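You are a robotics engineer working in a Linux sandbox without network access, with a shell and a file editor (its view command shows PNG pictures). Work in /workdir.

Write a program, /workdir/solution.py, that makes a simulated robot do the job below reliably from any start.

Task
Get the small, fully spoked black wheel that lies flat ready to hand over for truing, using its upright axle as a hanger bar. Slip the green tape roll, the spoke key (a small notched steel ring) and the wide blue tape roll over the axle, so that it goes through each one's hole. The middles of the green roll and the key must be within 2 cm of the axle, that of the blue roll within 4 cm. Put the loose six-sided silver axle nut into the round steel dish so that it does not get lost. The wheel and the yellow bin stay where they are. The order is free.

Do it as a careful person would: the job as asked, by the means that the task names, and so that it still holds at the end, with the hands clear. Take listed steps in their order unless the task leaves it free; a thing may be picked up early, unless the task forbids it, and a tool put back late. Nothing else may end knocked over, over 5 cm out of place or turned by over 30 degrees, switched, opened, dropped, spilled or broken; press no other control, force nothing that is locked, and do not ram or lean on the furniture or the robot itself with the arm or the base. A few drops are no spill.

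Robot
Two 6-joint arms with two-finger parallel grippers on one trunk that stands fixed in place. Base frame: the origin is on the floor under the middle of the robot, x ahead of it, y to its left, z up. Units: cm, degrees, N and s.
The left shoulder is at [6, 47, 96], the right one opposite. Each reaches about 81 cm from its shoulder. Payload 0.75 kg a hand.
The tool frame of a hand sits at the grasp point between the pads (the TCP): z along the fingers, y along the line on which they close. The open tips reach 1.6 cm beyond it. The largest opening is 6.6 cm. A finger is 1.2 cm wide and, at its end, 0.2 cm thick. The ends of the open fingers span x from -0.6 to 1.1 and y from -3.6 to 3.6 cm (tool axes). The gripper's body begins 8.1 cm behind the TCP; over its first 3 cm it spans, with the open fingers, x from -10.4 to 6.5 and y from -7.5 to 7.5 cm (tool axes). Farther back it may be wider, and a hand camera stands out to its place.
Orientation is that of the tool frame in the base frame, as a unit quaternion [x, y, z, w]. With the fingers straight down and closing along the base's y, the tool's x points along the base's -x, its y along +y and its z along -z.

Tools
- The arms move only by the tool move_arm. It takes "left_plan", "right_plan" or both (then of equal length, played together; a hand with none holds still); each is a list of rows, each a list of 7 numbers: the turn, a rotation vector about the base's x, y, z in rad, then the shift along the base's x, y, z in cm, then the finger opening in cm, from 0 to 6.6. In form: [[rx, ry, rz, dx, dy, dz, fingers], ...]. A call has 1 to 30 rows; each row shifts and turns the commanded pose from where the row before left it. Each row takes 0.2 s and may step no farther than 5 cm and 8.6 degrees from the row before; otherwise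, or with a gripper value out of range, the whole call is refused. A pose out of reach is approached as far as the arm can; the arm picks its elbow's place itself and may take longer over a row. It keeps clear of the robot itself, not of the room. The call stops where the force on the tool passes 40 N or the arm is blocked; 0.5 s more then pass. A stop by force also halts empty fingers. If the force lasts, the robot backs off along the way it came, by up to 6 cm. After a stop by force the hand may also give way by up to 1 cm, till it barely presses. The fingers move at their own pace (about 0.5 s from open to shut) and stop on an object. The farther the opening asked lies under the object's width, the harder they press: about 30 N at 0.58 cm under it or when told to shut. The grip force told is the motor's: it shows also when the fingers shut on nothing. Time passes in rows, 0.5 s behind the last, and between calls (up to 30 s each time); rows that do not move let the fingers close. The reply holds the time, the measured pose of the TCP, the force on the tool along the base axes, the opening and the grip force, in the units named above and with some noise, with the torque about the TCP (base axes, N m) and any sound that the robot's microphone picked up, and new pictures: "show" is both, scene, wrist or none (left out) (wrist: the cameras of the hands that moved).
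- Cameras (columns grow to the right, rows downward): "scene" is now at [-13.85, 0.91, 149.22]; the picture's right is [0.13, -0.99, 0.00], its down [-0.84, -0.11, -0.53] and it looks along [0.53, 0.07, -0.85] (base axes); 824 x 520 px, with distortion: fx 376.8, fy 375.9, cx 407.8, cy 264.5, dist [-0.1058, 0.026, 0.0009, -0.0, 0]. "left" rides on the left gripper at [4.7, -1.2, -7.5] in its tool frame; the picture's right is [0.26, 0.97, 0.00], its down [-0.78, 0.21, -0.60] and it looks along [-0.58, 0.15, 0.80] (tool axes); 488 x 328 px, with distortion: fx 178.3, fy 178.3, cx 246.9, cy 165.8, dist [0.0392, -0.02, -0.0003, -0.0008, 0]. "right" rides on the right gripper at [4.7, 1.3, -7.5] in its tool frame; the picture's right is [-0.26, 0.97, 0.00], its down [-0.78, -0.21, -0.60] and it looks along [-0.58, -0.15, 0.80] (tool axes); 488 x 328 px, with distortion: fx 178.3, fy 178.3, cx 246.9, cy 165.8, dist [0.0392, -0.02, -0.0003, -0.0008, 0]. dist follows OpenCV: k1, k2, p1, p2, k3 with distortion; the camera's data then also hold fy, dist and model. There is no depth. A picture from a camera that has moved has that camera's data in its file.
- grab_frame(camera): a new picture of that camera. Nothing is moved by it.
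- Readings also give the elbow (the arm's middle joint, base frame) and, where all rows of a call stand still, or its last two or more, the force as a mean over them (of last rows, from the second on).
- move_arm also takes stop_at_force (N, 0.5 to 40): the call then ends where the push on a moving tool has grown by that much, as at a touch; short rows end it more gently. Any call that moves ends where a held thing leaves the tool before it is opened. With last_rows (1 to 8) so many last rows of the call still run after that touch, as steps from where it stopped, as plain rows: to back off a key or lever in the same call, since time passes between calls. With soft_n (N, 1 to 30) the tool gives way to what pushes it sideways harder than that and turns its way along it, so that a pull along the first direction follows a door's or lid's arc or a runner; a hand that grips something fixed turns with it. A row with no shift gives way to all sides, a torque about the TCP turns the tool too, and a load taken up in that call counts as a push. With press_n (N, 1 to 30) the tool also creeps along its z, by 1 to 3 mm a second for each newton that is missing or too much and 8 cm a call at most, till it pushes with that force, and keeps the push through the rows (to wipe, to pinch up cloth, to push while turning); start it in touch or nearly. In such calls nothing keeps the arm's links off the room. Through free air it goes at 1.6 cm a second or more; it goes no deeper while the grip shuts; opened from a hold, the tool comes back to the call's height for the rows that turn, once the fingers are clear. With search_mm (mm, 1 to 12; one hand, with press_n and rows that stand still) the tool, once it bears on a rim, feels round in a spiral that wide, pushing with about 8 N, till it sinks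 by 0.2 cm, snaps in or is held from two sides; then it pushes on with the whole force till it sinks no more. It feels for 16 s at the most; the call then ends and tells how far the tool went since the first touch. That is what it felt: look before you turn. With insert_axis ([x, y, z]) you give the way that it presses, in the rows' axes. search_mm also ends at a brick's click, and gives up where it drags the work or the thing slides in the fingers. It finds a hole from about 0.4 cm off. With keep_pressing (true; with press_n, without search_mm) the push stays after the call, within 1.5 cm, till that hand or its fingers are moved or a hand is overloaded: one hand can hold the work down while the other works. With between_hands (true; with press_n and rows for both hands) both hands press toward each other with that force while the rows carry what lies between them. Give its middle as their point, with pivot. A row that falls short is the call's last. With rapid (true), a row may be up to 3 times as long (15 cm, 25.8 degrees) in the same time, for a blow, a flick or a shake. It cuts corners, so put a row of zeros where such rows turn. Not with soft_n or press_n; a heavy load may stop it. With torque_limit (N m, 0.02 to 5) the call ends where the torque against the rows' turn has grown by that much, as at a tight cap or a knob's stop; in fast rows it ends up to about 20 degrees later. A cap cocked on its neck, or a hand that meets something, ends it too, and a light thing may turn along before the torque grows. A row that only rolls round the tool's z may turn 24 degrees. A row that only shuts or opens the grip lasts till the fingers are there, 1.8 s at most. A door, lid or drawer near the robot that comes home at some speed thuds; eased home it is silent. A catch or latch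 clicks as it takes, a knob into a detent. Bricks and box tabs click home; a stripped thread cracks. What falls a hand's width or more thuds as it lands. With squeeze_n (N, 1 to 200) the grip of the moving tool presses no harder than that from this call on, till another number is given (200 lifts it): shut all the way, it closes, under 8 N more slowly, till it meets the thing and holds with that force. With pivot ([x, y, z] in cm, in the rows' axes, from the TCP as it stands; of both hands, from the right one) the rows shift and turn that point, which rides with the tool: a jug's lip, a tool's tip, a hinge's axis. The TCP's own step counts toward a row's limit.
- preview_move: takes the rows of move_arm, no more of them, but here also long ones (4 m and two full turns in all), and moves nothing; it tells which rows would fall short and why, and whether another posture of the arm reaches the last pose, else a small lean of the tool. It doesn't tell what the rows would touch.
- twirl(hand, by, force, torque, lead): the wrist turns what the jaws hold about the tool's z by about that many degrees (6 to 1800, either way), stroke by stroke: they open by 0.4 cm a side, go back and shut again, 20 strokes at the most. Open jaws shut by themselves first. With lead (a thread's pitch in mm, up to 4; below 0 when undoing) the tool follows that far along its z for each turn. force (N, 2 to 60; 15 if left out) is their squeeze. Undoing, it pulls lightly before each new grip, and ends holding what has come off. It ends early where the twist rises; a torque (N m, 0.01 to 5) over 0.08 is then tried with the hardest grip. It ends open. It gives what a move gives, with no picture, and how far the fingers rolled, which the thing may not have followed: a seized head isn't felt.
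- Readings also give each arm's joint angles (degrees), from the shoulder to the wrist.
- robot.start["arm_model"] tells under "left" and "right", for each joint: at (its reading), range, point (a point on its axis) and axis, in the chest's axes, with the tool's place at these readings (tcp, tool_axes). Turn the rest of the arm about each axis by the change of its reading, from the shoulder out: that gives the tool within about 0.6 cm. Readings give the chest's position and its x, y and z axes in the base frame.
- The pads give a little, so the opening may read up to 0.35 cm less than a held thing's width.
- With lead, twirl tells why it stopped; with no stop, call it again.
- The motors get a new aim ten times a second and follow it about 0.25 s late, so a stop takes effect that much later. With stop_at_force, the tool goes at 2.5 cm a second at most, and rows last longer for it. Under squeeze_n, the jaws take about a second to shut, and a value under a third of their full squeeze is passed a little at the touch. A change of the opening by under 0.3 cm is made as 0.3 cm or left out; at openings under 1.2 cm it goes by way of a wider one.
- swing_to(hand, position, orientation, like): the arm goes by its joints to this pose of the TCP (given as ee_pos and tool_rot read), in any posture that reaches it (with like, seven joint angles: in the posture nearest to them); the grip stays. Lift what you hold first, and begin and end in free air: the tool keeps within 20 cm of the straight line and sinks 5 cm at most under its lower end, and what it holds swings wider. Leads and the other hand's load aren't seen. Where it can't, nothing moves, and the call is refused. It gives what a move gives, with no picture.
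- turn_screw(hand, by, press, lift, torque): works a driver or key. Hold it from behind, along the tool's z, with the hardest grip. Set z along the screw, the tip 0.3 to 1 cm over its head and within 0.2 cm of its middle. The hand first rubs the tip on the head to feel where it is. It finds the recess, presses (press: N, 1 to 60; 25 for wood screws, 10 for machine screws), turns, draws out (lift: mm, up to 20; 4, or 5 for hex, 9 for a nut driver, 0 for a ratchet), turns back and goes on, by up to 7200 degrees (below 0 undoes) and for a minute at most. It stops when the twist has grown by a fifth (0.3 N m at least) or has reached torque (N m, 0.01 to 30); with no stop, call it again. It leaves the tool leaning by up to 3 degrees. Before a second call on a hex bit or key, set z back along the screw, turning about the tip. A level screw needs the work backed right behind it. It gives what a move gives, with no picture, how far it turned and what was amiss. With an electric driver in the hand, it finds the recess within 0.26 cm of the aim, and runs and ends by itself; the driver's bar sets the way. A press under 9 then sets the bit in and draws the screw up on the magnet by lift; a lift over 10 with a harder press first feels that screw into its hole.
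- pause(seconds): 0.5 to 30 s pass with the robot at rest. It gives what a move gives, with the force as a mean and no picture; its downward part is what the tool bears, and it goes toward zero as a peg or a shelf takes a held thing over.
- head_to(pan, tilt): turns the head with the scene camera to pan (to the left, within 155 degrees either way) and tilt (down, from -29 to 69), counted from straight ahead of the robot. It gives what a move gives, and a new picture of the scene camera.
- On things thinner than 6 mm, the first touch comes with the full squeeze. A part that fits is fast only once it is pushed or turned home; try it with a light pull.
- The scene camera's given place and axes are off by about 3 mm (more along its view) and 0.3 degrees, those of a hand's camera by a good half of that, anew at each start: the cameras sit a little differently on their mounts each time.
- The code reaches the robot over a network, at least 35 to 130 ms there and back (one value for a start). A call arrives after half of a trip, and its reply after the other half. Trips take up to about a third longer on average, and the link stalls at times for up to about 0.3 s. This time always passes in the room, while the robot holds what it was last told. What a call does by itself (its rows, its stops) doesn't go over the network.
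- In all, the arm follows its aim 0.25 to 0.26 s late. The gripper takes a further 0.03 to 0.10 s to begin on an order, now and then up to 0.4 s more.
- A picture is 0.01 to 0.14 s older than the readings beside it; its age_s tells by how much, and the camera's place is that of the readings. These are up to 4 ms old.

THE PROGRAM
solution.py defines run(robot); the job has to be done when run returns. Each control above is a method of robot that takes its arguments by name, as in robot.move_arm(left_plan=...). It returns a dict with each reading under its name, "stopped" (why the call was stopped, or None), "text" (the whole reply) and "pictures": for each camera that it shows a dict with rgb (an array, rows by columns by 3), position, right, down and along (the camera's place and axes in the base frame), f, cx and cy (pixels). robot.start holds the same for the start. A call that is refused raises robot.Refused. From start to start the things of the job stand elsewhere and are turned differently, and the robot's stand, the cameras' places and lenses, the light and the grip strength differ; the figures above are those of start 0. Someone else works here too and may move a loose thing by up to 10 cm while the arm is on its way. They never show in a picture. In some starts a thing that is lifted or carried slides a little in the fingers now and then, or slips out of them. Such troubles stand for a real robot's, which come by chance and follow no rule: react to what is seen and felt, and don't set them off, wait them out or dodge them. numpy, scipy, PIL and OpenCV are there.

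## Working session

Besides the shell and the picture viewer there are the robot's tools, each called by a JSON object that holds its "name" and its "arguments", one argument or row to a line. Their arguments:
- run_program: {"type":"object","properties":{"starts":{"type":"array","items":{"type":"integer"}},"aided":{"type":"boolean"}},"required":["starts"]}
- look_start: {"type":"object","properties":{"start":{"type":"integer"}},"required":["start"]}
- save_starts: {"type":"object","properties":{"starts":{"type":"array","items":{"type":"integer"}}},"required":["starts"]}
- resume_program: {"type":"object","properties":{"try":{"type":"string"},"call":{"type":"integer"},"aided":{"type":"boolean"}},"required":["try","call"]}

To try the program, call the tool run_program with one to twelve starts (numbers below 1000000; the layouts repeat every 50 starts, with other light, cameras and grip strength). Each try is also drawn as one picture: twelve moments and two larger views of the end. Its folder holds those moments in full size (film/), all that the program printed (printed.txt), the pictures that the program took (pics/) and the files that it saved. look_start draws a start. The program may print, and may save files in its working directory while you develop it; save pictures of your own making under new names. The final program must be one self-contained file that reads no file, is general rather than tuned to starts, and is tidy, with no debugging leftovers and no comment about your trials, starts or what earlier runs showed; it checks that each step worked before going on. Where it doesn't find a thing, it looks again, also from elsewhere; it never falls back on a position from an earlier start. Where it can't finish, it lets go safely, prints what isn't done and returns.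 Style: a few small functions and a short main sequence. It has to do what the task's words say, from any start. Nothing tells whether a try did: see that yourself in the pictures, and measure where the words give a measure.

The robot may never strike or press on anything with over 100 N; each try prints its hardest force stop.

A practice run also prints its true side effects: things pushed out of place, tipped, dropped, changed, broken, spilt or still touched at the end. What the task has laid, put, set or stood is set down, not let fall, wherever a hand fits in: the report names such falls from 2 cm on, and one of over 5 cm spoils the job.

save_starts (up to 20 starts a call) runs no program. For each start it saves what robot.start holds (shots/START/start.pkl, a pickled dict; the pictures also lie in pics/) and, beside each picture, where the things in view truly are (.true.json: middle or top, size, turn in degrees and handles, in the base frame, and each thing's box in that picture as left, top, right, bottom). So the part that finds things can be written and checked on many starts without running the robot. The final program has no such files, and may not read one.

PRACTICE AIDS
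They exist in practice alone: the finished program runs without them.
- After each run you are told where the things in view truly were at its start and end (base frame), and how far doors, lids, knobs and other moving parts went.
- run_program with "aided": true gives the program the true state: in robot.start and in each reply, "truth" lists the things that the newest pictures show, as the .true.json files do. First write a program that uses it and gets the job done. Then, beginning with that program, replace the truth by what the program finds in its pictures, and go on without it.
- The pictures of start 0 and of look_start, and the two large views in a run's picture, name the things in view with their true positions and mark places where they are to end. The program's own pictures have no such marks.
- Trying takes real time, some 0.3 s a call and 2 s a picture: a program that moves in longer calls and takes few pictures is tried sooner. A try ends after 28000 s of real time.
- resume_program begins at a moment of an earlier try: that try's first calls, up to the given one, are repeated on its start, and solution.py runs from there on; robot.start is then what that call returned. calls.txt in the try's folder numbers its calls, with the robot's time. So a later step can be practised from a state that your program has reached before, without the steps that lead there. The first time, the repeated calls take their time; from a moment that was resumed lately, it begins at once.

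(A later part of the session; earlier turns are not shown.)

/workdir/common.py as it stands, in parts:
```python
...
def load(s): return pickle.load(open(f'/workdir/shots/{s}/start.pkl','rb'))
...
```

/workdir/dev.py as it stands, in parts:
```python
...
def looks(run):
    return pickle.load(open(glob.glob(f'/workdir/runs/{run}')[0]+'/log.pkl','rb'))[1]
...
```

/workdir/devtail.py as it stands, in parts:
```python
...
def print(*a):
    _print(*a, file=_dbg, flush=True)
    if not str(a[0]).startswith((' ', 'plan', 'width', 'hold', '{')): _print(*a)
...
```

```bash
cd /workdir && cat src/50_room.py src/60_job.py devtail.py dev.py show.py common.py
```

```text
# ---------------------------------------------------------------- keeping clear

def lofted(*sections, counts):
    """Points on a body that runs along the tool through rectangles (x0, x1, y0, y1, z)."""
    cuts = [a + t * (np.array(b) - a) for a, b in zip(np.array(sections), sections[1:]) for t in np.linspace(0, 1, counts[2])]
    return np.array([[x, y, c[4], 0] for c in cuts
                     for x in np.linspace(c[0], c[1], counts[0]) for y in np.linspace(c[2], c[3], counts[1])])


FINGER = lofted((-0.05, 0.95, 0, 0.25, 1.6), (-2.65, 2.65, 0.65, 2.7, -5.3), counts=(2, 2, 8))
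BODY = np.concatenate([
    lofted((-2, 2.2, -7.5, 7.5, -8.1), (-2, 2, -7.5, 7.5, -10), counts=(2, 9, 2)),
    lofted((4, 6.5, -2.6, 2.6, -7.7), (4, 6.5, -2.6, 2.6, -9.3), counts=(2, 3, 2)),
    lofted((-7, -3, -2.3, 2.3, -8.4), (-11, -3, -2.3, 2.3, -10.3), (-11.6, -3, -2.3, 2.3, -12), counts=(5, 3, 2)),
    [[0, 0, -z, np.interp(z, [14, 16], [2.3, 3.1])] for z in range(11, 24)]])


def outside(*gaps):
    """The distance from a box, given how far a point lies beyond its faces; negative inside."""
    gaps = np.array(gaps)
    return np.linalg.norm(gaps.clip(0), axis=0) + gaps.max(0).clip(None, 0)


def hull(hand, pose, opening):
    """Balls (x, y, z, radius) that outline the hand; the fingers and what they hold come last."""
    finger = FINGER + [0, opening / 2, 0, 0]
    balls = np.concatenate([BODY, finger, finger * [1, -1, 1, 1]])
    balls[:, :3] = pose[0] + balls[:, :3] @ pose[1].T
    if hand.held:
        rim = pose[0] + pose[1] @ hand.held.top + circle(hand.held.thing.radius, 12)[:, 0]
        balls = np.concatenate([balls, np.c_[rim, np.zeros(12)]])
    return balls


def room(hand, balls, but=None):
    """The least distance of the balls from the wheel, the bin, the ledge, the robot and the loose things."""
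    x, y, z, size = np.moveaxis(balls, -1, 0)
    dx, dy = x - hand.wheel()[0], y - hand.wheel()[1]
    r, body = np.hypot(dx, dy), np.arange(x.shape[-1]) < len(BODY)
    gaps = [outside(np.abs(r - RIM + 0.85) - 0.85, np.abs(z - WHEEL_Z) - 1.5),
            outside(r - 19.3, np.abs(z - WHEEL_Z) - 0.2 - 0.19 * (19.3 - r)),
            outside(r - 3, z - AXLE_TOP),
            outside(np.abs(dx) - 11.9, np.abs(dy) - 7.7, z - 90.6),
            outside(x - 17, z - 83.5),
            outside(np.hypot(x - 6, y - shoulder(hand.side)[1]) - 11, z - 100),
            outside(hand.ledge.back + 1.5 - x, z - 84),
            np.where(body, outside(hand.ledge.front - 0.5 - x, z - LEDGE), 9),
            np.where(body, outside(hand.ledge.front - x, 60 + hand.side * dy, z - LEDGE - 3) + 1, 9)]
    for thing, top in hand.places.items():
        if top is not None and thing != but:
            r = np.hypot(x - top[0], y - top[1])
            gaps.append(outside(r - thing.radius, thing.hole - r, z - top[2]))
    return (np.min(gaps, 0) - size).min()


def raised(pose, by):
    return pose[0] + by * UP, pose[1]


def way_out(hand, pose, opening, back=0, lift=0.0, but=None):
    """Up by `lift`, then back at least by `back`, to where the hand can rise past the wheel.

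    Gives that pose and the least room on the way."""
    backward = -pose[1][:, 2] * [1, 1, 0] / np.linalg.norm(pose[1][:2, 2])
    shifts = np.r_[np.linspace(0, lift, 3)[:, None] * UP, lift * UP + np.arange(1, 26)[:, None] * backward]
    balls = hull(hand, pose, opening) + np.c_[shifts, 0 * shifts[:, 0]][:, None]
    beside = np.linalg.norm((balls[..., :3] - hand.wheel())[..., :2], axis=-1) - balls[..., 3]
    free = ((beside > RIM + 1.5) | (balls[..., 2] > WHEEL_Z)).all(1)
    free[:2 + back], free[-1] = False, True
    return (pose[0] + shifts[free.argmax()], pose[1]), room(hand, balls[:free.argmax() + 1], but)


def ease(hand, pose):
    """By how many degrees the joints stay inside their handy ranges; negative if they cannot."""
    q = inverse(hand.side, *pose)
    if q is None:
        return -99.0
    return min((q - [-80, -70, 45, -10, 15, -160]).min(), ([110, 62, 160, 150, 120, 160] - q).min())


def best_way(hand, choices, pose_of, grip, but=None):
    """Of the choices (heading, slant, ...) for a pose, the one that leaves the hand most room, or Trouble."""
    def worth(choice):
        pose = pose_of(*choice)
        gate, space = way_out(hand, pose, grip.opening, grip.back, grip.lift, but)
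        joints = min(ease(hand, p) for p in (pose, gate, raised(gate, HIGH - gate[0][2])))
        return min(space, 1.2) + 0.3 * min(space, 2.5) + 0.02 * min(joints, 15) - 9 * (joints < 0) \
            - 0.002 * abs(hand.side * choice[0] - 60) - 0.01 * abs(choice[1] - 37), space, choice
    value, space, choice = max(map(worth, choices))
    if value < -1:
        raise Trouble("there is no room for the hand")
    return choice


def travel(hand, goal):
    """Go to a pose in free air: out from under the wheel, up as far as needed, across and down."""
    gate, _ = way_out(hand, hand.pose(), hand.width)
    for height in (85, 90, 98, HIGH):
        top = max(height, gate[0][2], goal[0][2])
        start, end = raised(gate, top - gate[0][2]), raised(goal, top - goal[0][2])
        if room(hand, np.array([hull(hand, pose, hand.width) for pose in steps(start, end, 2, 5)])) > 1.3:
            break
    for pose, pace in ((gate, SLOW), (start, FAST), (end, FAST), (goal, FAST)):
        if len(steps(hand.pose(), pose, 0.5, 2)) > 1:
            hand.follow(pose, pace)


# ---------------------------------------------------------------- the job

Held = namedtuple("Held", "thing top normal slant")
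HEADINGS = range(0, 136, 5)
# Where the hand looks from: its place from the wheel's middle (forward, outward), its height, heading and slant.
STATIONS = [(-3, 38, 97, 60, 40), (-3, 10, 106, 60, 42), (-2, 30, 90, 75, 40), (0, 52, 95, 70, 38), (4, 28, 87, 90, 45),
            (-10, 25, 87, 55, 45), (4, 42, 90, 60, 38), (-8, 44, 90, 75, 38), (3, 64, 93, 60, 38), (-8, 60, 93, 60, 38)]
RESTS = {BLUE: 96.4, GREEN: 98.2, KEY: 99.0}


def station(hand, forward_by, outward_by, height, heading, slant):
    return np.r_[hand.wheel()[:2] + [forward_by, -hand.side * outward_by], height], slanted(hand.side * heading, slant)


def set_up(robot):
    """Clear the head camera's view, map the ledge and bring both hands to their own side of the wheel."""
    hands = Hand(robot, "left", (NUT, DISH)), Hand(robot, "right", (BLUE, GREEN, KEY))
    for hand in hands:
        hand.play(steps(hand.command, (np.array([27, -52.0 * hand.side, 114]), turn(1, 180)), 4, 8), 1)
    for pan, tilt in ((0, 48), (8, 42), (-8, 54)):
        view = View(robot.head_to(pan=pan, tilt=tilt)["pictures"]["scene"])
        wheel = find_wheel(view)
        if wheel is not None:
            ledge = Ledge(view, wheel)
            for hand in hands:
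                hand.ledge = ledge
                hand.swing(*station(hand, -3, 38, 108, 60, 40))
            return hands
    raise Trouble("the wheel is not in sight")


def search(hand, things):
    """Look from one station after the other till the things are found."""
    for number, where in enumerate(STATIONS):
        if hand.matched and hand.stations > 2 and all(hand.places[thing] is not None for thing in things):
            return
        travel(hand, station(hand, *where))
        hand.look()
        hand.stations += 1
    if not hand.matched or hand.places[things[0]] is None:
        raise Trouble(f"the {things[0].name} is not in sight")


def pick(hand, thing):
    """Take a thing off the ledge, correcting the way by a picture at each stage."""
    grip = thing.grip

    def pose_of(heading, slant, aside):
        axes = slanted(heading, slant)
        tips = hand.places[thing] + grip.ahead * level(heading) + aside * level(heading + 90)
        return tips + (grip.above - thing.height) * UP - axes @ TIP, axes

    def look(needed):
        hand.look()
        if needed and thing not in hand.in_sight:
            hand.places[thing] = None
        if hand.places[thing] is None or np.linalg.norm(hand.places[thing] - planned) > 1.2:
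            raise Trouble(f"the {thing.name} has moved")

    planned = hand.places[thing]
    slants = [s for s in range(31, 52, 2) if thing == NUT or ease(hand, (hand.wheel() + 9 * UP, over_axle(hand, s))) > 8]
    choice = best_way(hand, product(hand.side * np.array(HEADINGS), slants, {grip.aside, -grip.aside}), pose_of, grip, thing)
    gate, space = way_out(hand, pose_of(*choice), grip.opening, grip.back, grip.lift, thing)
    print("plan", thing.name, choice, round(space, 2), gate[0] - pose_of(*choice)[0])
    hand.opening = OPEN
    travel(hand, raised(gate, 86 - gate[0][2]))
    look(False)
    hand.opening = grip.opening
    gate = way_out(hand, pose_of(*choice), grip.opening, grip.back, grip.lift, thing)[0]
    hand.follow(raised(gate, 1.5), 1.0)
    look(False)
    near = way_out(hand, pose_of(*choice), grip.opening, grip.back, grip.lift, thing)[0]
    hand.follow(near, 0.5)
    if np.linalg.norm((near[0] - pose_of(*choice)[0])[:2]) > 4.5:
        hand.follow((pose_of(*choice)[0] + grip.lift * UP - 4 * level(choice[0]), near[1]), SLOW)
    look(True)
    if grip.back:
        hand.settle((pose_of(*choice)[0] + grip.lift * UP - 3.5 * level(choice[0]), near[1]), 0.1)
    hand.follow(raised(pose_of(*choice), grip.lift), 0.5)
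    look(True)
    hand.follow(pose_of(*choice), 0.5)
    hand.settle(pose_of(*choice), 0.15)
    hand.grip(0.0)
    print("width", hand.width, hand.pose()[0] - pose_of(*choice)[0])
    if abs(hand.width - grip.width) > 0.65:
        raise Trouble(f"the fingers missed the {thing.name}")
    tcp, axes = hand.pose()
    hand.held = Held(thing, axes.T @ (hand.places[thing] - tcp), axes.T @ UP, choice[1])
    hand.places[thing] = None
    hand.follow(raised(hand.pose(), 0.35), 0.3)


def over_axle(hand, slant):
    """The tool's axes, at this slant, that are handiest over the axle."""
    return max((slanted(hand.side * heading, slant) for heading in range(40, 80, 5)),
               key=lambda axes: ease(hand, (hand.wheel() + 9 * UP, axes)))


def check_hold(hand, view):
    """Measure where the held ring sits in the fingers."""
    (tcp, axes), thing = hand.pose(), hand.held.thing
    top, score = spot(view, thing, tcp + axes @ hand.held.top, 2, 2)
    found = (top, UP) if thing == KEY else fit_core(view, thing, top, axes @ hand.held.normal, [0.5, 0.5, 0.5, 0.1, 0.1])
    print("hold", round(score, 2), found and (axes.T @ (found[0] - tcp) - hand.held.top, found[1]))
    if score < 0.7 * thing.sure or not found:
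        raise Trouble(f"the {thing.name} sits badly in the fingers")
    hand.held = hand.held._replace(top=axes.T @ (found[0] - tcp), normal=axes.T @ found[1])


def hang(hand):
    """Slip the held ring over the axle and let go just over where it comes to rest."""
    thing, axes = hand.held.thing, over_axle(hand, hand.held.slant)

    def pose_at(underside):
        return np.r_[hand.wheel()[:2], underside + thing.height] - axes @ hand.held.top, axes

    travel(hand, pose_at(AXLE_TOP + 3))
    for underside in (AXLE_TOP + 1.5, AXLE_TOP + 0.6):
        check_hold(hand, hand.look())
        if not hand.sees_rim:
            raise Trouble("the wheel's rim is not in sight")
        hand.follow(pose_at(underside), 0.5)
    hand.settle(pose_at(AXLE_TOP + 0.6), 0.15)
    hand.follow(pose_at(RESTS[thing]), 0.3)
    hand.look()
    hand.held = None
    hand.grip(min(OPEN, hand.width + 1.2))
    hand.follow(raised(hand.pose(), 106 - hand.pose()[0][2]), SLOW)
    hand.opening = OPEN
    hand.look()
    del hand.places[thing]


def stow(hand):
    """Set the held nut down on the floor of the dish."""
    def pose_of(heading, slant, ahead):
        axes = slanted(heading, slant)
        return hand.places[DISH] + ahead * level(heading) + (0.8 - DISH.height) * UP - axes @ TIP, axes

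    grip = NUT.grip._replace(lift=5.5)
    for _ in range(2):
        choice = best_way(hand, product(hand.side * np.array(HEADINGS), (20, 25, 30, 35), (-3, 0, 2)), pose_of, grip)
        gate, space = way_out(hand, pose_of(*choice), grip.opening, 0, grip.lift)
        print("plan dish", choice, round(space, 2))
        travel(hand, raised(gate, 4))
        hand.look()
        print(hand.in_sight)
    hand.follow(gate, 1.0)
    hand.follow(raised(pose_of(*choice), grip.lift), SLOW)
    hand.follow(pose_of(*choice), 0.5)
    hand.held = None
    hand.grip(3.4)
    hand.follow(raised(hand.pose(), grip.lift), SLOW)
    hand.opening = OPEN
    hand.look()


def run(robot):
    left, right = set_up(robot)
    for hand, thing, put in ((right, BLUE, hang), (right, GREEN, hang), (right, KEY, hang), (left, NUT, stow)):
        for _ in range(3):
            try:
                search(hand, [thing] + list(hand.places))
                pick(hand, thing)
                put(hand)
                break
            except Trouble as trouble:
                print("TROUBLE", trouble)
                if "moved" not in str(trouble):
                    hand.look()
                    return
        if thing in (KEY, NUT):
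            travel(hand, station(hand, -3, 38, 108, 60, 40))


# ======== development only
import pickle
np.set_printoptions(suppress=True, precision=2, linewidth=200)
_LOG = []
_dbg, _print = open('dbg.txt', 'w'), print
def print(*a):
    _print(*a, file=_dbg, flush=True)
    if not str(a[0]).startswith((' ', 'plan', 'width', 'hold', '{')): _print(*a)
_SHORT = {'front axle nut': 'nut', 'insulating tape': 'green', 'masking tape': 'blue', 'parts bin': 'bin', 'small laced wheel': 'wheel', 'spoke key': 'key', 'steel parts dish': 'dish'}
_look, _run = Hand.look, run
def _dev_look(self, *a, **k):
    v = _look(self, *a, **k)
    T = {_SHORT[t['name']]: t for t in self.reply.get('truth', []) if t['name'] in _SHORT}
    p, R = self.pose()
    _LOG.append(dict(hand=self.hand, q=self.q, reading=self.reading, width=self.width, pic=self.reply['pictures'][self.hand], truth=T, pose=(p, R), error=self.error,
                     shift=self.shift, wheel=self.wheel(), cam=(v.position, v.axes), free=np.packbits(v.free > .5), front=self.ledge.front, back=self.ledge.back,
                     held=self.held and (self.held.thing.name, self.held.top, self.held.normal), places={t.name: x for t, x in self.places.items()}))
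    print(f"  look {len(_LOG)-1} {self.hand[0]} t={self.reply['time_s']:.0f} tcp-W", p - self.wheel() * [1, 1, 0], 'w', self.width, 'F', round(np.linalg.norm(self.reply[self.hand + '_ft_force'])), 'ledge', getattr(self, 'dbg2', None), 'rim', getattr(self, 'dbg3', None),
          {t.name.split()[-1 if t in (KEY, NUT, DISH) else 0]: (self.places[t] - self.wheel() * [1, 1, 0]).round(1).tolist() for t in self.in_sight})
    if self.held and self.held.thing != NUT:
        print('       held est', p + R @ (self.held.top - self.held.normal * self.held.thing.height / 2) - self.wheel() * [1, 1, 0])
    if T:
        W = np.array(T['wheel']['centre']) * [1, 1, 0] if 'wheel' in T else _dev_look.W
        _dev_look.W = W
        print('       true', 'W', W[:2], {n: ((np.array(t['centre']) - W).round(1).tolist(), t['tilt']) for n, t in T.items() if n not in ('wheel', 'bin') and (n in ('nut', 'dish')) == (self.hand == 'left')})
    return v
Hand.look = _dev_look
class _Spy:
    def __init__(s, r): s.r = r; s.n = 0
    def __getattr__(s, k):
        f = getattr(s.r, k)
        if not callable(f) or k == 'Refused': return f
        def g(**a):
            o = f(**a); s.n += 1
            if k == 'head_to': _LOG0.append(o['pictures']['scene'])
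            if o.get('stopped') or 'sound' in o.get('text', '').lower() or o.get('sounds'): print('  !! call', s.n, o.get('stopped'), '|', [l for l in o['text'].splitlines() if 'sound' in l.lower() or 'heard' in l.lower()])
            return o
        return g
_LOG0 = []
def run(robot):
    for t in robot.start.get('truth', []):
        if t['name'] == 'small laced wheel': _dev_look.W = np.array(t['centre']) * [1, 1, 0]
    try:
        _run(_Spy(robot))
    finally:
        pickle.dump((_LOG0, _LOG), open('log.pkl', 'wb'))
from common import *
np.set_printoptions(suppress=True,precision=2,linewidth=200)
for f in sorted(glob.glob('/workdir/src/*.py')): exec(compile(open(f).read(),f,'exec'))
DATA=sorted(glob.glob('/workdir/runs/00[67]_start*'))
def data(d):
    L=pickle.load(open(d+'/log.pkl','rb'))
    sc=[e for t,e in L if t=='scene'][0]; pics=[e for t,e in L if t=='pic']
    T={NAMES.get(t['name'],t['name']):np.array(t['centre']) for t in sc['truth']}
    for e in pics: e['T']={**T,**{NAMES.get(t['name'],t['name']):np.array(t['centre']) for t in e['truth']}}
    return sc,pics,T
def handview(e,err=0):
    v=View(e['pic']); v.ride_on(e['reading'],e['width']); v.put(forward(SIDE[e['hand']],e['q']+err)); return v
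class Fake:
    def __init__(s): s.start=load(0)
def replay(d):
    sc,pics,T=data(d); sv=View(sc['pic']); ledge=Ledge(sv,find_wheel(sv)); H={h:Hand(Fake(),h,()) for h in SIDE}
    for e in pics:
        a=H[e['hand']]; a.ledge=ledge; a.q,a.reading,a.width=e['q'],e['reading'],e['width']; a.before=a.pose(); a.wb=a.wheel(); a.dbg=None
        yield a,e,a.study(e['pic'])
def looks(run):
    return pickle.load(open(glob.glob(f'/workdir/runs/{run}')[0]+'/log.pkl','rb'))[1]
def lview(e):
    v=View(e['pic']); v.ride_on(e['reading']); v.position,v.axes=e['cam']; v.free=np.unpackbits(e['free']).reshape(v.free.shape).astype(np.float32); return v
def draw(e):
    v=lview(e); im=(v.rgb*(.6+.4*v.free[...,None])*1.15).clip(0,255).astype(np.uint8).copy(); W=e['wheel']
    for P in (W+circle(RIM_BAND,60)[:,0]+[0,0,1.5],np.r_[W[:2],AXLE_TOP]+circle(.45,8)[:,0]):
        for p in v.pixels(P): cv2.circle(im,tuple(p.round().astype(int)),0,(255,0,0),1)
    return im
from dev import *
import sys
ims=[]
for a in sys.argv[1:]:
    r,ks=a.split(':'); r=r.replace('.','_start'); L=looks(r.zfill(len(r)+3-len(r.split('_')[0])))
    for k in ks.split(','):
        for i in (range(int(k.split('-')[0]),min(len(L),int(k.split('-')[1])+1)) if '-' in k[1:] else [int(k)]):
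            im=draw(L[i]); cv2.putText(im,f'{r} {i}',(4,14),0,.45,(255,255,0)); ims.append(im)
sheet(ims,3 if len(ims)!=4 else 2,'a')
import json,pickle,glob,os,numpy as np,cv2
NAMES={'front axle nut':'nut','insulating tape':'green','masking tape':'blue','parts bin':'bin','small laced wheel':'wheel','spoke key':'key','steel parts dish':'dish'}
def load(s): return pickle.load(open(f'/workdir/shots/{s}/start.pkl','rb'))
def truth(s):
    th={}
    for c in ('scene','left','right'):
        for t in json.load(open(f'/workdir/shots/{s}/pics/000_{c}.true.json'))['things']: th[NAMES.get(t['name'],t['name'])]=t
    return th
from scipy.spatial.transform import Rotation as Rot
def K(p): return np.array([[p['f'],0,p['cx']],[0,p.get('fy',p['f']),p['cy']],[0,0,1.]])
def RC(p): return np.array([p['right'],p['down'],p['along']])
def proj(p,P):
    P=(np.atleast_2d(P)-p['position'])@RC(p).T
    return cv2.projectPoints(P.astype(float),np.zeros(3),np.zeros(3),K(p),np.array(p['dist'],float))[0][:,0]
def ray(p,uv):
    n=cv2.undistortPoints(np.atleast_2d(uv).astype(float)[:,None],K(p),np.array(p['dist'],float))[:,0]
    return np.c_[n,np.ones(len(n))]@RC(p)
def log(run): return pickle.load(open(glob.glob(f'/workdir/runs/{run}*/log.pkl')[0],'rb'))
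def sheet(ims,cols,name):
    h=max(i.shape[0] for i in ims); w=max(i.shape[1] for i in ims)
    out=np.zeros((h*((len(ims)+cols-1)//cols),w*cols,3),np.uint8)
    for k,i in enumerate(ims): out[k//cols*h:k//cols*h+i.shape[0],k%cols*w:k%cols*w+i.shape[1]]=i
    cv2.imwrite('/workdir/v/'+name+'.png',out[...,::-1])
def ortho(p,x0,x1,y0,y1,res,z=78.):
    X,Y=np.meshgrid(np.arange(x1,x0,-res),np.arange(y1,y0,-res),indexing='ij')
    P=np.stack([X,Y,np.full_like(X,z)],-1).reshape(-1,3)
    C=(P-p['position'])@RC(p).T; ok=(C[:,2]>1)&(np.hypot(C[:,0],C[:,1])<1.7*C[:,2])
    n=C[:,:2]/np.maximum(C[:,2:],1); r2=(n**2).sum(1); k=p['dist']
    s=1+k[0]*r2+k[1]*r2**2+k[4]*r2**3
    u=n[:,0]*s+2*k[2]*n[:,0]*n[:,1]+k[3]*(r2+2*n[:,0]**2); v=n[:,1]*s+k[2]*(r2+2*n[:,1]**2)+2*k[3]*n[:,0]*n[:,1]
    u=np.where(ok,u*p['f']+p['cx'],-9).reshape(X.shape).astype(np.float32); v=(v*p['fy']+p['cy']).reshape(X.shape).astype(np.float32)
    return cv2.remap(p['rgb'],u,v,cv2.INTER_CUBIC)
```

View /workdir/start0/pics/000_scene.png

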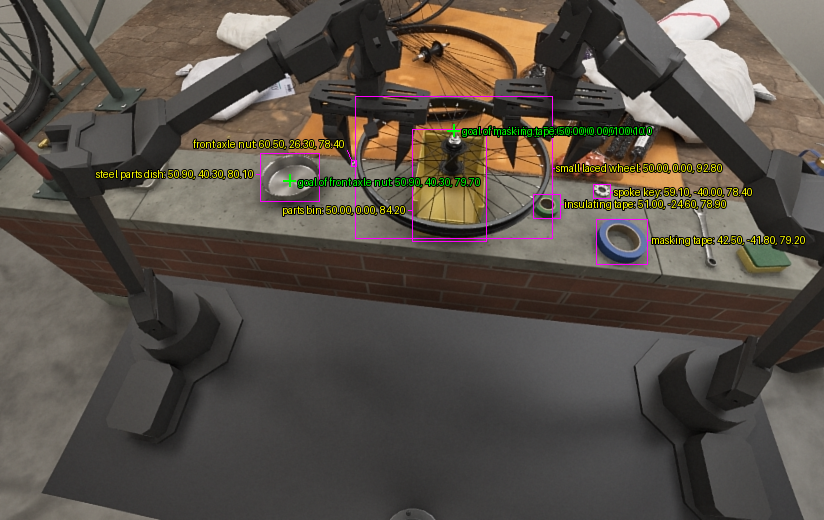

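```bash
cd /workdir && ls start0 start0/pics shots/0 shots/0/pics runs | head -60; cat start0/pics/000_scene.json | head -50; python3 -c "
import json
d=json.load(open('shots/0/pics/000_scene.true.json'))
print(json.dumps(d)[:3000])"
python3 -c "
import cv2
im=cv2.imread('start0/pics/000_scene.png')[120:142,440:670]
cv2.imwrite('v/a.png',cv2.resize(im,None,fx=6,fy=6,interpolation=cv2.INTER_NEAREST))"
```

```text
runs:
003_start0
004_start0
005_start0
006_start16
006_start2
007_start17
007_start24
007_start3
007_start30
007_start36
007_start7
007_start71
007_start9
008_start1
008_start4
009_start1
009_start4
010_start1
010_start4

shots/0:
pics
start.pkl

shots/0/pics:
000_left.json
000_left.png
000_left.true.json
000_right.json
000_right.png
000_right.true.json
000_scene.json
000_scene.png
000_scene.true.json

start0:
pics

start0/pics:
000_left.json
000_left.png
000_right.json
000_right.png
000_scene.json
000_scene.png
{"position": [-13.85, 0.91, 149.22], "right": [0.1308, -0.9914, 0.0], "down": [-0.8389, -0.1107, -0.5328], "along": [0.5283, 0.0697, -0.8462], "f": 376.8, "cx": 407.8, "cy": 264.5, "fy": 375.9, "dist": [-0.1058, 0.026, 0.0009, -0.0, 0], "model": "radial", "age_s": 0.024}{"time_s": 0.0, "things": [{"name": "front axle nut", "centre": [60.5, 26.3, 78.4], "size": [1.5, 1.3, 0.9], "yaw": -144.0, "tilt": 0, "foot_top_z": [78.0, 78.9], "box": [351, 160, 356, 166]}, {"name": "steel parts dish", "centre": [50.9, 40.3, 80.1], "size": [15.0, 14.6, 4.2], "yaw": -53.0, "tilt": 0, "foot_top_z": [78.0, 82.2], "box": [260, 153, 319, 201]}, {"name": "insulating tape", "centre": [51.0, -24.6, 78.9], "size": [6.2, 6.2, 1.9], "yaw": 44.0, "tilt": 0, "foot_top_z": [78.0, 79.9], "box": [533, 194, 560, 218]}, {"name": "small laced wheel", "centre": [50.0, 0.0, 92.8], "size":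 [41.9, 41.9, 14.0], "yaw": -90.0, "tilt": 0, "foot_top_z": [85.6, 99.9], "box": [355, 96, 552, 238]}, {"name": "spoke key", "centre": [59.1, -40.0, 78.4], "size": [4.0, 4.0, 0.9], "yaw": -95.0, "tilt": 0, "foot_top_z": [78.0, 78.9], "box": [593, 184, 610, 198]}, {"name": "masking tape", "centre": [42.5, -41.8, 79.2], "size": [11.2, 11.2, 2.5], "yaw": -28.0, "tilt": 0, "foot_top_z": [78.0, 80.5], "box": [596, 219, 647, 264]}, {"name": "parts bin", "centre": [50.0, 0.0, 84.2], "size": [15.0, 23.5, 12.5], "yaw": -90.0, "tilt": 0, "foot_top_z": [78.0, 90.5], "handles": [[38.6, 0.0, 84.5]], "box": [412, 129, 486, 241]}]}
```

View /workdir/v/a.png

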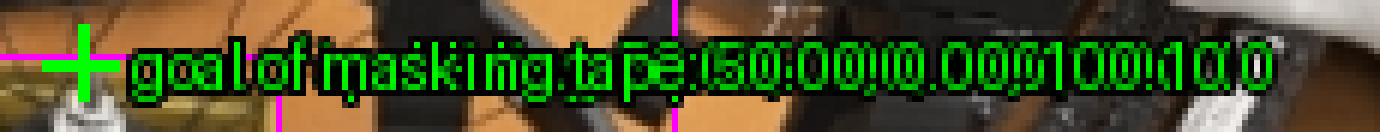

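```bash
cd /workdir; cut -c1-230 runs/009_start1/dbg.txt; cat t_plan.py
```

```text
  look 0 r t=14 tcp-W [ -3.13 -38.49  97.39] w 6.6 F 7 ledge (76, 68, 0.67, 0.04) rim None {'key': [2.3, -21.9, 78.9], 'blue': [0.1, -47.3, 80.5], 'green': [3.3, -36.8, 79.9]}
       true W [45. -5.] {'green': ([3.3, -36.8, 78.9], 0), 'key': ([2.3, -21.8, 78.4], 0), 'blue': ([0.0, -47.3, 79.2], 0)}
  look 1 r t=20 tcp-W [ -4.13  -9.36 106.08] w 6.6 F 15 ledge (12, 12, 1.67, 0.03) rim 65 {}
       true W [45. -5.] {'green': ([3.3, -36.8, 78.9], 0), 'key': ([2.3, -21.8, 78.4], 0), 'blue': ([0.0, -47.3, 79.2], 0)}
  look 2 r t=26 tcp-W [ -2.08 -30.08  89.99] w 6.6 F 7 ledge (44, 41, 0.12, 0.04) rim None {'key': [2.4, -21.8, 78.9], 'green': [3.5, -36.8, 79.9]}
       true W [45. -5.] {'green': ([3.3, -36.8, 78.9], 0), 'key': ([2.3, -21.8, 78.4], 0), 'blue': ([0.0, -47.3, 79.2], 0)}
plan blue tape roll (np.int64(50), 37, 4.65) 2.77 [0.  0.  2.8]
  look 3 r t=31 tcp-W [ -4.64 -45.61  85.83] w 6.6 F 7 ledge (71, 61, 0.3, 0.04) rim None {'blue': [0.4, -47.3, 80.5], 'green': [3.6, -36.8, 79.9]}
       true W [45. -5.] {'green': ([3.3, -36.8, 78.9], 0), 'key': ([2.3, -21.8, 78.4], 0), 'blue': ([0.0, -47.3, 79.2], 0)}
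TROUBLE the blue tape roll has moved
plan blue tape roll (np.int64(55), 37, 4.65) 2.61 [0.  0.  2.8]
  look 4 r t=34 tcp-W [ -3.59 -45.    86.01] w 6.6 F 14 ledge (75, 68, 0.05, 0.05) rim None {'blue': [0.4, -47.3, 80.5], 'green': [3.6, -36.8, 79.9]}
       true W [45. -5.] {'green': ([3.3, -36.8, 78.9], 0), 'key': ([2.3, -21.8, 78.4], 0), 'blue': ([0.0, -47.3, 79.2], 0)}
  look 5 r t=37 tcp-W [ -3.66 -45.04  84.27] w 4.01 F 5 ledge (58, 50, 0.05, 0.03) rim None {'blue': [0.4, -47.3, 80.5], 'green': [3.6, -36.8, 79.9]}
       true W [45. -5.] {'green': ([3.3, -36.8, 78.9], 0), 'key': ([2.3, -21.8, 78.4], 0), 'blue': ([0.0, -47.3, 79.2], 0)}
  look 6 r t=39 tcp-W [ -3.57 -45.02  82.78] w 4.01 F 6 ledge (46, 41, 0.04, 0.04) rim None {'blue': [0.4, -47.4, 80.5]}
       true W [45. -5.] {'green': ([3.3, -36.8, 78.9], 0), 'key': ([2.3, -21.8, 78.4], 0), 'blue': ([0.0, -47.3, 79.2], 0)}
  look 7 r t=42 tcp-W [ -3.61 -45.    82.88] w 4.01 F 16 ledge (46, 41, 0.08, 0.05) rim None {'blue': [0.4, -47.3, 80.5], 'green': [3.6, -36.8, 79.9]}
       true W [45. -5.] {'green': ([3.3, -36.8, 78.9], 0), 'key': ([2.3, -21.8, 78.4], 0), 'blue': ([0.0, -47.3, 79.2], 0)}
width 1.85 [ 0.13 -0.01 -0.01]
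  look 8 r t=54 tcp-W [ -4.53   0.62 104.81] w 1.75 F 23 ledge (0, 0, 0) rim 27 {}
       held est [ -0.08  -0.3  103.98]
       true W [45. -5.] {'green': ([3.3, -36.8, 78.9], 0), 'key': ([2.3, -21.8, 78.4], 0), 'blue': ([0.2, -0.3, 104.0], 3)}
hold 0.9 (array([ 0.01, -0.01, -0.15]), array([-0.05, -0.03,  1.  ]))
  look 9 r t=57 tcp-W [ -4.5    0.87 103.11] w 1.75 F 7 ledge (0, 0, 0) rim 21 {}
       held est [ -0.01  -0.08 102.38]
       true W [45. -5.] {'green': ([3.3, -36.8, 78.9], 0), 'key': ([2.3, -21.8, 78.4], 0), 'blue': ([0.2, 0.0, 102.2], 3)}
hold 0.91 (array([ 0.03, -0.03, -0.02]), array([-0.05, -0.04,  1.  ]))
  look 10 r t=64 tcp-W [-4.44  0.8  98.09] w 1.75 F 6 ledge (0, 0, 0) rim 20 {}
       held est [ 0.02 -0.12 97.4 ]
       true W [45. -5.] {'green': ([3.3, -36.8, 78.9], 0), 'key': ([2.3, -21.8, 78.4], 0), 'blue': ([0.2, -0.2, 97.2], 3)}
  look 11 r t=71 tcp-W [ -4.62   0.68 106.08] w 6.55 F 1 ledge (0, 0, 0) rim 47 {}
       true W [45. -5.] {'green': ([3.3, -36.8, 78.9], 0), 'key': ([2.3, -21.8, 78.4], 0), 'blue': ([0.2, -0.2, 96.9], 1)}
plan green tape roll (np.int64(60), 37, 0) 3.47 [-2.   -3.46  0.2 ]
  look 12 r t=78 tcp-W [  1.3  -40.91  86.08] w 6.55 F 7 ledge (58, 52, 0.06, 0.05) rim None {'key': [2.3, -21.9, 78.9], 'green': [3.5, -36.9, 79.9]}
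       true W [45. -5.] {'green': ([3.3, -36.8, 78.9], 0), 'key': ([2.3, -21.8, 78.4], 0), 'blue': ([0.2, -0.2, 96.9], 1)}
  look 13 r t=81 tcp-W [  1.25 -41.03  81.59] w 6.55 F 7 ledge (29, 27, 0.08, 0.03) rim None {'green': [3.5, -37.0, 80.0]}
       true W [45. -5.] {'green': ([3.3, -36.8, 78.9], 0), 'key': ([2.3, -21.8, 78.4], 0), 'blue': ([0.2, -0.2, 96.9], 1)}
  look 14 r t=84 tcp-W [  1.19 -40.97  80.09] w 6.55 F 5 ledge (25, 24, 0.06, 0.04) rim None {'green': [3.5, -37.0, 80.0]}
       true W [45. -5.] {'green': ([3.3, -36.8, 78.9], 0), 'key': ([2.3, -21.8, 78.4], 0), 'blue': ([0.2, -0.2, 96.9], 1)}
  look 15 r t=90 tcp-W [  3.23 -37.41  80.08] w 6.55 F 12 ledge (22, 19, 0.08, 0.03) rim None {'key': [2.3, -21.9, 78.9], 'green': [3.5, -37.0, 80.0]}
       true W [45. -5.] {'green': ([3.3, -36.8, 78.9], 0), 'key': ([2.3, -21.8, 78.4], 0), 'blue': ([0.2, -0.2, 96.9], 1)}
width 5.93 [-0.02 -0.04 -0.17]
  look 16 r t=100 tcp-W [ -0.14  -0.16 104.35] w 5.88 F 24 ledge (0, 0, 0) rim 49 {'key': [2.3, -21.7, 78.9]}
       held est [  0.01   0.42 103.61]
       true W [45. -5.] {'green': ([0.1, 0.2, 103.3], 2), 'key': ([2.3, -21.8, 78.4], 0), 'blue': ([0.2, -0.2, 96.9], 1)}
hold 0.88 (array([-0.13,  0.05,  0.03]), array([ 0.02, -0.03,  1.  ]))
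  look 17 r t=103 tcp-W [ -0.33  -0.45 103.2 ] w 5.88 F 25 ledge (0, 0, 0) rim 33 {'key': [2.4, -21.7, 78.9]}
       held est [ -0.16   0.07 102.36]
       true W [45. -5.] {'green': ([-0.1, -0.1, 102.2], 2), 'key': ([2.3, -21.8, 78.4], 0), 'blue': ([0.2, -0.2, 96.9], 1)}
hold 0.89 (array([ 0.01, -0.05, -0.  ]), array([ 0.01, -0.05,  1.  ]))
  look 18 r t=111 tcp-W [ -0.37  -0.38 100.17] w 5.88 F 8 ledge (0, 0, 0) rim 23 {}
       held est [-0.23  0.17 99.34]
       true W [45. -5.] {'green': ([0.0, 0.0, 99.1], 2), 'key': ([2.3, -21.8, 78.4], 0), 'blue': ([0.2, -0.2, 96.9], 1)}
  look 19 r t=116 tcp-W [ -0.52  -0.43 106.16] w 6.6 F 9 ledge (0, 0, 0) rim 62 {'key': [2.2, -22.0, 78.9]}
       true W [45. -5.] {'green': ([0.0, 0.5, 97.9], 22), 'key': ([2.3, -21.8, 78.4], 0), 'blue': ([0.2, -0.1, 96.9], 1)}
plan spoke key (np.int64(90), 39, 0) 2.11 [ 0.  -2.   0.3]
  look 20 r t=122 tcp-W [  2.42 -24.47  86.12] w 6.6 F 7 ledge (29, 26, 0.2, 0.06) rim None {'key': [2.4, -22.0, 78.9]}
       true W [45. -5.] {'green': ([0.0, 0.5, 97.9], 22), 'key': ([2.3, -21.8, 78.4], 0), 'blue': ([0.2, -0.1, 96.9], 1)}
  look 21 r t=125 tcp-W [  2.44 -24.55  81.18] w 6.0 F 8 ledge (18, 16, 0.05, 0.04) rim None {'key': [2.4, -21.9, 78.9]}
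       true W [45. -5.] {'green': ([0.0, 0.5, 97.9], 22), 'key': ([2.3, -21.8, 78.4], 0), 'blue': ([0.2, -0.1, 96.9], 1)}
  look 22 r t=128 tcp-W [  2.33 -24.59  79.63] w 6.0 F 7 ledge (15, 10, 0.06, 0.03) rim None {'key': [2.4, -22.0, 78.9]}
       true W [45. -5.] {'green': ([0.0, 0.5, 97.9], 22), 'key': ([2.3, -21.8, 78.4], 0), 'blue': ([0.2, -0.1, 96.9], 1)}
  look 23 r t=130 tcp-W [  2.38 -22.59  79.72] w 6.0 F 14 ledge (15, 11, 0.08, 0.07) rim None {'key': [2.4, -22.0, 78.9]}
       true W [45. -5.] {'green': ([0.0, 0.5, 97.9], 22), 'key': ([2.3, -21.8, 78.4], 0), 'blue': ([0.2, -0.1, 96.9], 1)}
width 4.06 [0.25 0.   0.25]
  look 24 r t=147 tcp-W [ -0.03  -0.71 104.54] w 4.03 F 25 ledge (0, 0, 0) rim 47 {}
       held est [ -0.13  -0.08 103.36]
       true W [45. -5.] {'green': ([0.0, 0.5, 97.9], 22), 'key': ([0.4, -0.1, 103.3], 1), 'blue': ([0.2, -0.1, 96.9], 1)}
hold 0.81 (array([0.06, 0.25, 0.04]), array([0., 0., 1.]))
  look 25 r t=150 tcp-W [ -0.19  -0.6  102.47] w 4.03 F 4 ledge (0, 0, 0) rim 33 {}
       held est [ -0.04   0.04 101.29]
       true W [45. -5.] {'green': ([0.0, 0.5, 97.9], 22), 'key': ([0.2, 0.0, 101.2], 2), 'blue': ([0.2, -0.1, 96.9], 1)}
hold 1.01 (array([-0.06,  0.  , -0.04]), array([0., 0., 1.]))
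  look 26 r t=154 tcp-W [ -0.1   -0.26 100.71] w 4.03 F 15 ledge (0, 0, 0) rim 29 {}
       held est [ 0.04  0.32 99.53]
       true W [45. -5.] {'green': ([0.1, 0.4, 98.1], 3), 'key': ([0.3, 0.4, 99.5], 2), 'blue': ([0.2, -0.1, 96.9], 1)}
  look 27 r t=159 tcp-W [ -0.44  -0.1  106.1 ] w 6.6 F 10 ledge (0, 0, 0) rim 56 {}
       true W [45. -5.] {'green': ([0.2, 0.4, 97.9], 20), 'key': ([0.4, 0.4, 99.3], 20), 'blue': ([0.2, -0.1, 96.9], 1)}
  look 28 l t=166 tcp-W [-3.18 38.05 97.77] w 6.6 F 7 ledge (69, 62, 2.04, 0.02) rim None {'nut': [0.7, 31.7, 78.9]}
       true W [45. -5.] {'nut': ([0.8, 31.8, 78.4], 0), 'dish': ([-7.8, 51.9, 80.1], 0)}
  look 29 l t=172 tcp-W [ -3.22   9.77 105.99] w 6.6 F 19 ledge (16, 16, 0.8, 0.02) rim 73 {}
       true W [45. -5.] {'nut': ([0.8, 31.8, 78.4], 0), 'dish': ([-7.8, 51.9, 80.1], 0)}
  look 30 l t=177 tcp-W [-2.01 29.97 90.17] w 6.6 F 4 ledge (58, 51, 0.25, 0.03) rim None {'nut': [0.9, 31.6, 78.9]}
       true W [45. -5.] {'nut': ([0.8, 31.8, 78.4], 0), 'dish': ([-7.8, 51.9, 80.1], 0)}
  look 31 l t=182 tcp-W [-0.09 52.04 94.75] w 6.6 F 13 ledge (123, 116, 0.21, 0.02) rim None {'dish': [-7.4, 52.1, 82.2], 'nut': [1.0, 31.6, 78.9]}
       true W [45. -5.] {'nut': ([0.8, 31.8, 78.4], 0), 'dish': ([-7.8, 51.9, 80.1], 0)}
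plan axle nut (np.int64(-105), 37, 0) 2.47 [0.  0.  0.3]
  look 32 l t=187 tcp-W [ 1.1  32.25 85.99] w 6.6 F 6 ledge (58, 56, 0.11, 0.04) rim None {'nut': [0.9, 31.6, 78.9]}
       true W [45. -5.] {'nut': ([0.8, 31.8, 78.4], 0), 'dish': ([-7.8, 51.9, 80.1], 0)}
  look 33 l t=190 tcp-W [ 1.06 32.35 81.22] w 3.41 F 6 ledge (37, 34, 0.03, 0.03) rim None {'nut': [1.0, 31.7, 78.9]}
       true W [45. -5.] {'nut': ([0.8, 31.8, 78.4], 0), 'dish': ([-7.8, 51.9, 80.1], 0)}
  look 34 l t=193 tcp-W [ 1.23 32.42 79.7 ] w 3.41 F 12 ledge (30, 29, 0.04, 0.03) rim None {'nut': [1.0, 31.6, 78.9]}
       true W [45. -5.] {'nut': ([0.8, 31.8, 78.4], 0), 'dish': ([-7.8, 51.9, 80.1], 0)}
  look 35 l t=195 tcp-W [ 1.19 32.3  79.67] w 3.41 F 18 ledge (30, 29, 0.04, 0.03) rim None {'nut': [1.0, 31.6, 78.9]}
       true W [45. -5.] {'nut': ([0.8, 31.8, 78.4], 0), 'dish': ([-7.8, 51.9, 80.1], 0)}
width 1.34 [ 0.04 -0.05  0.12]
plan dish (np.int64(-60), 20, 2) 1.96
  look 36 l t=206 tcp-W [-6.55 50.81 89.65] w 1.34 F 15 ledge (58, 56, 0.22, 0.03) rim None {}
       true W [45. -5.] {'nut': ([-6.6, 50.5, 88.3], 17), 'dish': ([-7.8, 51.9, 80.1], 0)}
set()
plan dish (np.int64(-60), 20, 2) 1.96
  look 37 l t=207 tcp-W [-6.57 50.82 89.62] w 1.34 F 14 ledge (57, 55, 0.04, 0.03) rim None {}
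       true W [45. -5.] {'nut': ([-6.6, 50.5, 88.3], 17), 'dish': ([-7.8, 51.9, 80.1], 0)}
set()
  look 38 l t=218 tcp-W [-5.65 51.39 86.82] w 6.6 F 9 ledge (60, 57, 0.06, 0.03) rim None {'dish': [-7.6, 51.8, 82.2], 'nut': [-6.3, 50.8, 78.9]}
       true W [45. -5.] {'nut': ([-6.4, 50.8, 79.8], 0), 'dish': ([-7.8, 51.9, 80.1], 0)}
from dev import *
import time
class L: pass
def fake(s,h):
    T=truth(s); W=np.array(T['wheel']['centre']); TH={'blue':BLUE,'green':GREEN,'key':KEY} if h=='right' else {'nut':NUT,'dish':DISH}
    a=Hand(Fake(),h,TH.values()); a.ledge=L(); a.ledge.front,a.ledge.back=W[0]-14.8,W[0]+12; a.wheel=lambda e=None:W
    for n,t in TH.items():
        if n in T: a.places[t]=np.r_[T[n]['centre'][:2],LEDGE+t.height]
    return a
if __name__=='__main__':
  for s in range(40):
    out=f'{s}: '
    for h,ths in(('right',(BLUE,GREEN,KEY)),('left',(NUT,))):
        hand=fake(s,h)
        for thing in ths:
            if hand.places[thing] is None: out+=' | --'; continue
            grip=thing.grip
            def pose_of(heading, slant, aside):
                axes = slanted(heading, slant)
                tips = hand.places[thing] + grip.ahead * level(heading) + aside * level(heading + 90)
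                return tips + (grip.above - thing.height) * UP - axes @ TIP, axes
            slants = [x for x in range(31, 52, 2) if thing == NUT or ease(hand, (hand.wheel() + 9 * UP, over_axle(hand, x))) > 8]
            t=time.time()
            try:
                c = best_way(hand, product(hand.side * np.array(HEADINGS), slants, {grip.aside, -grip.aside}), pose_of, grip, thing)
                gate, space = way_out(hand, pose_of(*c), grip.opening, grip.back, grip.lift, thing)
                out+=f" | r{np.linalg.norm((hand.places[thing]-hand.wheel())[:2]):.0f} h{c[0]} s{c[1]} room {space:.2f} e{ease(hand,pose_of(*c)):.0f}"
            except Trouble: out+=' | NONE'
            hand.places[thing]=None
    print(out,round(time.time()-t,1))
```

```bash
cd /workdir && python3 -c "
from dev import *
for r in ('009_start1','009_start4'):
    L=looks(r)
    for i in (0,1,2,3,4,8,12,20,28,29,30,31):
        e=L[i]; print(i,e['wheel'],e['error'],{k[:4]:v for k,v in e['places'].items() if v is not None and k[0] in 'bs'})
"
```

```text
0 [44.4  -5.11 92.8 ] [-0.99 -1.25  1.15  0.37 -1.27  0.48  0.09 -0.03  0.03 -0.17  0.07  0.06  0.    0.  ] {'blue': array([ 44.46, -52.42,  80.51]), 'spok': array([ 46.7 , -27.05,  78.9 ])}
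1 [45.07 -4.34 92.8 ] [ 0.89 -0.37  0.09  0.61 -2.38  1.52  0.49  0.45  0.14 -0.09 -0.01  0.39 -0.02 -0.1 ] {'blue': array([ 44.46, -52.42,  80.51]), 'spok': array([ 46.7 , -27.05,  78.9 ])}
2 [45.16 -4.37 92.8 ] [ 0.82 -0.22 -0.18  0.62 -2.14  1.46  0.58  0.36  0.33 -0.07  0.07  0.44 -0.05 -0.11] {'blue': array([ 44.46, -52.42,  80.51]), 'spok': array([ 47.55, -26.19,  78.9 ])}
3 [45.42 -4.49 92.8 ] [ 0.34 -0.05 -0.24  1.03 -2.24  0.66  0.79  0.17  0.32 -0.03  0.02  0.48 -0.08 -0.11] {'blue': array([ 45.8 , -51.83,  80.54]), 'spok': array([ 47.55, -26.19,  78.9 ])}
4 [45.39 -4.47 92.8 ] [ 0.35 -0.1  -0.18  0.95 -2.24  0.75  0.81  0.17  0.29 -0.05  0.04  0.49 -0.06 -0.1 ] {'blue': array([ 45.76, -51.82,  80.53]), 'spok': array([ 47.55, -26.19,  78.9 ])}
8 [45.55 -4.41 92.8 ] [ 0.29 -0.16 -0.29  0.91 -2.21  0.76  0.78  0.23  0.27 -0.08  0.    0.49  0.05 -0.05] {'spok': array([ 47.55, -26.19,  78.9 ])}
12 [45.6 -4.4 92.8] [ 0.28 -0.05 -0.38  0.86 -2.17  0.88  0.77  0.21  0.37 -0.06  0.01  0.48  0.03 -0.03] {'spok': array([ 47.91, -26.25,  78.9 ])}
20 [45.58 -4.25 92.8 ] [ 0.37 -0.05 -0.46  1.   -2.16  0.8   0.77  0.19  0.44 -0.03  0.01  0.48 -0.04  0.11] {'spok': array([ 47.98, -26.22,  78.9 ])}
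28 [44.34 -5.02 92.8 ] [-0.97 -1.17  1.32  3.62  0.01  3.48  0.09  0.05  0.02 -0.07  0.09 -0.04  0.    0.  ] {}
29 [43.97 -5.33 92.8 ] [ 0.1  -1.35  1.44  3.38 -0.84  4.54 -0.03 -0.28 -0.14 -0.15 -0.01 -0.02 -0.29  0.07] {}
30 [45.03 -5.26 92.8 ] [-0.49 -0.01 -0.59  3.18  0.04  4.28  0.22 -0.32  0.49 -0.09 -0.07 -0.18 -0.2   0.35] {}
31 [45.15 -5.36 92.8 ] [-0.54  0.45 -1.    3.15  0.26  4.25  0.29 -0.52  0.62  0.02 -0.02 -0.27 -0.18  0.43] {'stee': array([37.75, 46.77, 82.2 ])}
0 [49.83 -4.75 92.8 ] [ 1.79  1.17 -1.13 -1.49  1.41  1.99 -0.14 -0.05 -0.18  0.07  0.06 -0.12  0.    0.  ] {'blue': array([ 53.56, -37.85,  80.49]), 'spok': array([ 55.79, -25.56,  78.9 ])}
1 [49.28 -5.74 92.8 ] [-0.14 -0.32  0.37 -1.59  2.39  0.9  -1.01 -0.11  0.22 -0.1   0.11 -0.62  0.02 -0.18] {'blue': array([ 53.56, -37.85,  80.49]), 'spok': array([ 55.79, -25.56,  78.9 ])}
2 [49.28 -5.72 92.8 ] [-0.1  -0.3   0.37 -1.6   2.38  0.82 -1.03 -0.09  0.21 -0.1   0.07 -0.62 -0.02 -0.18] {'blue': array([ 52.79, -38.87,  80.5 ]), 'spok': array([ 55.11, -26.49,  78.9 ])}
3 [49.23 -5.71 92.8 ] [-0.11 -0.39  0.55 -1.51  2.31  0.68 -1.01 -0.1   0.22 -0.08  0.09 -0.61 -0.06 -0.18] {'blue': array([ 52.74, -38.87,  80.49]), 'spok': array([ 55.03, -26.48,  78.9 ])}
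4 [49.23 -5.71 92.8 ] [-0.12 -0.39  0.55 -1.5   2.33  0.64 -1.   -0.11  0.24 -0.08  0.09 -0.61 -0.07 -0.18] {'blue': array([ 43.2 , -35.83,  80.5 ]), 'spok': array([ 55.  , -26.41,  78.9 ])}
8 [49.24 -5.72 92.8 ] [-0.14 -0.39  0.54 -1.51  2.32  0.57 -1.01 -0.13  0.29 -0.05  0.1  -0.61 -0.1  -0.19] {'blue': array([ 43.15, -35.92,  80.51]), 'spok': array([ 55.06, -26.49,  78.9 ])}
12 [49.21 -5.86 92.8 ] [-0.24 -0.27  0.48 -1.5   2.52  0.78 -1.02 -0.18  0.31 -0.01  0.11 -0.62 -0.1  -0.31] {'spok': array([ 55.15, -26.58,  78.9 ])}
20 [49.31 -5.66 92.8 ] [-0.14 -0.43  0.7  -1.53  2.46  0.75 -1.08 -0.16  0.35  0.04  0.13 -0.65  0.06 -0.14] {'spok': array([ 54.9 , -26.45,  78.9 ])}
28 [49.15 -5.78 92.8 ] [-0.1  -0.36  0.73 -1.42  2.45  0.83 -1.09 -0.15  0.35  0.04  0.13 -0.65 -0.09 -0.27] {}
29 [50.02 -4.67 92.8 ] [-0.52 -0.22  0.5   1.34  0.09  1.06  0.03  0.   -0.04 -0.01  0.12 -0.02  0.    0.  ] {'stee': array([48.04, 48.44, 82.2 ])}
30 [50.74 -4.98 92.8 ] [-0.64  1.58 -2.11  0.85  0.97  1.46  0.5  -0.02  0.16  0.09  0.03 -0.31 -0.13 -0.04] {'stee': array([48.04, 48.44, 82.2 ])}
31 [50.13 -5.12 92.8 ] [-0.34  0.82 -0.93  1.05  0.5   1.52  0.32 -0.12 -0.11  0.05  0.06 -0.21 -0.22 -0.17] {'stee': array([48.04, 48.44, 82.2 ])}
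```

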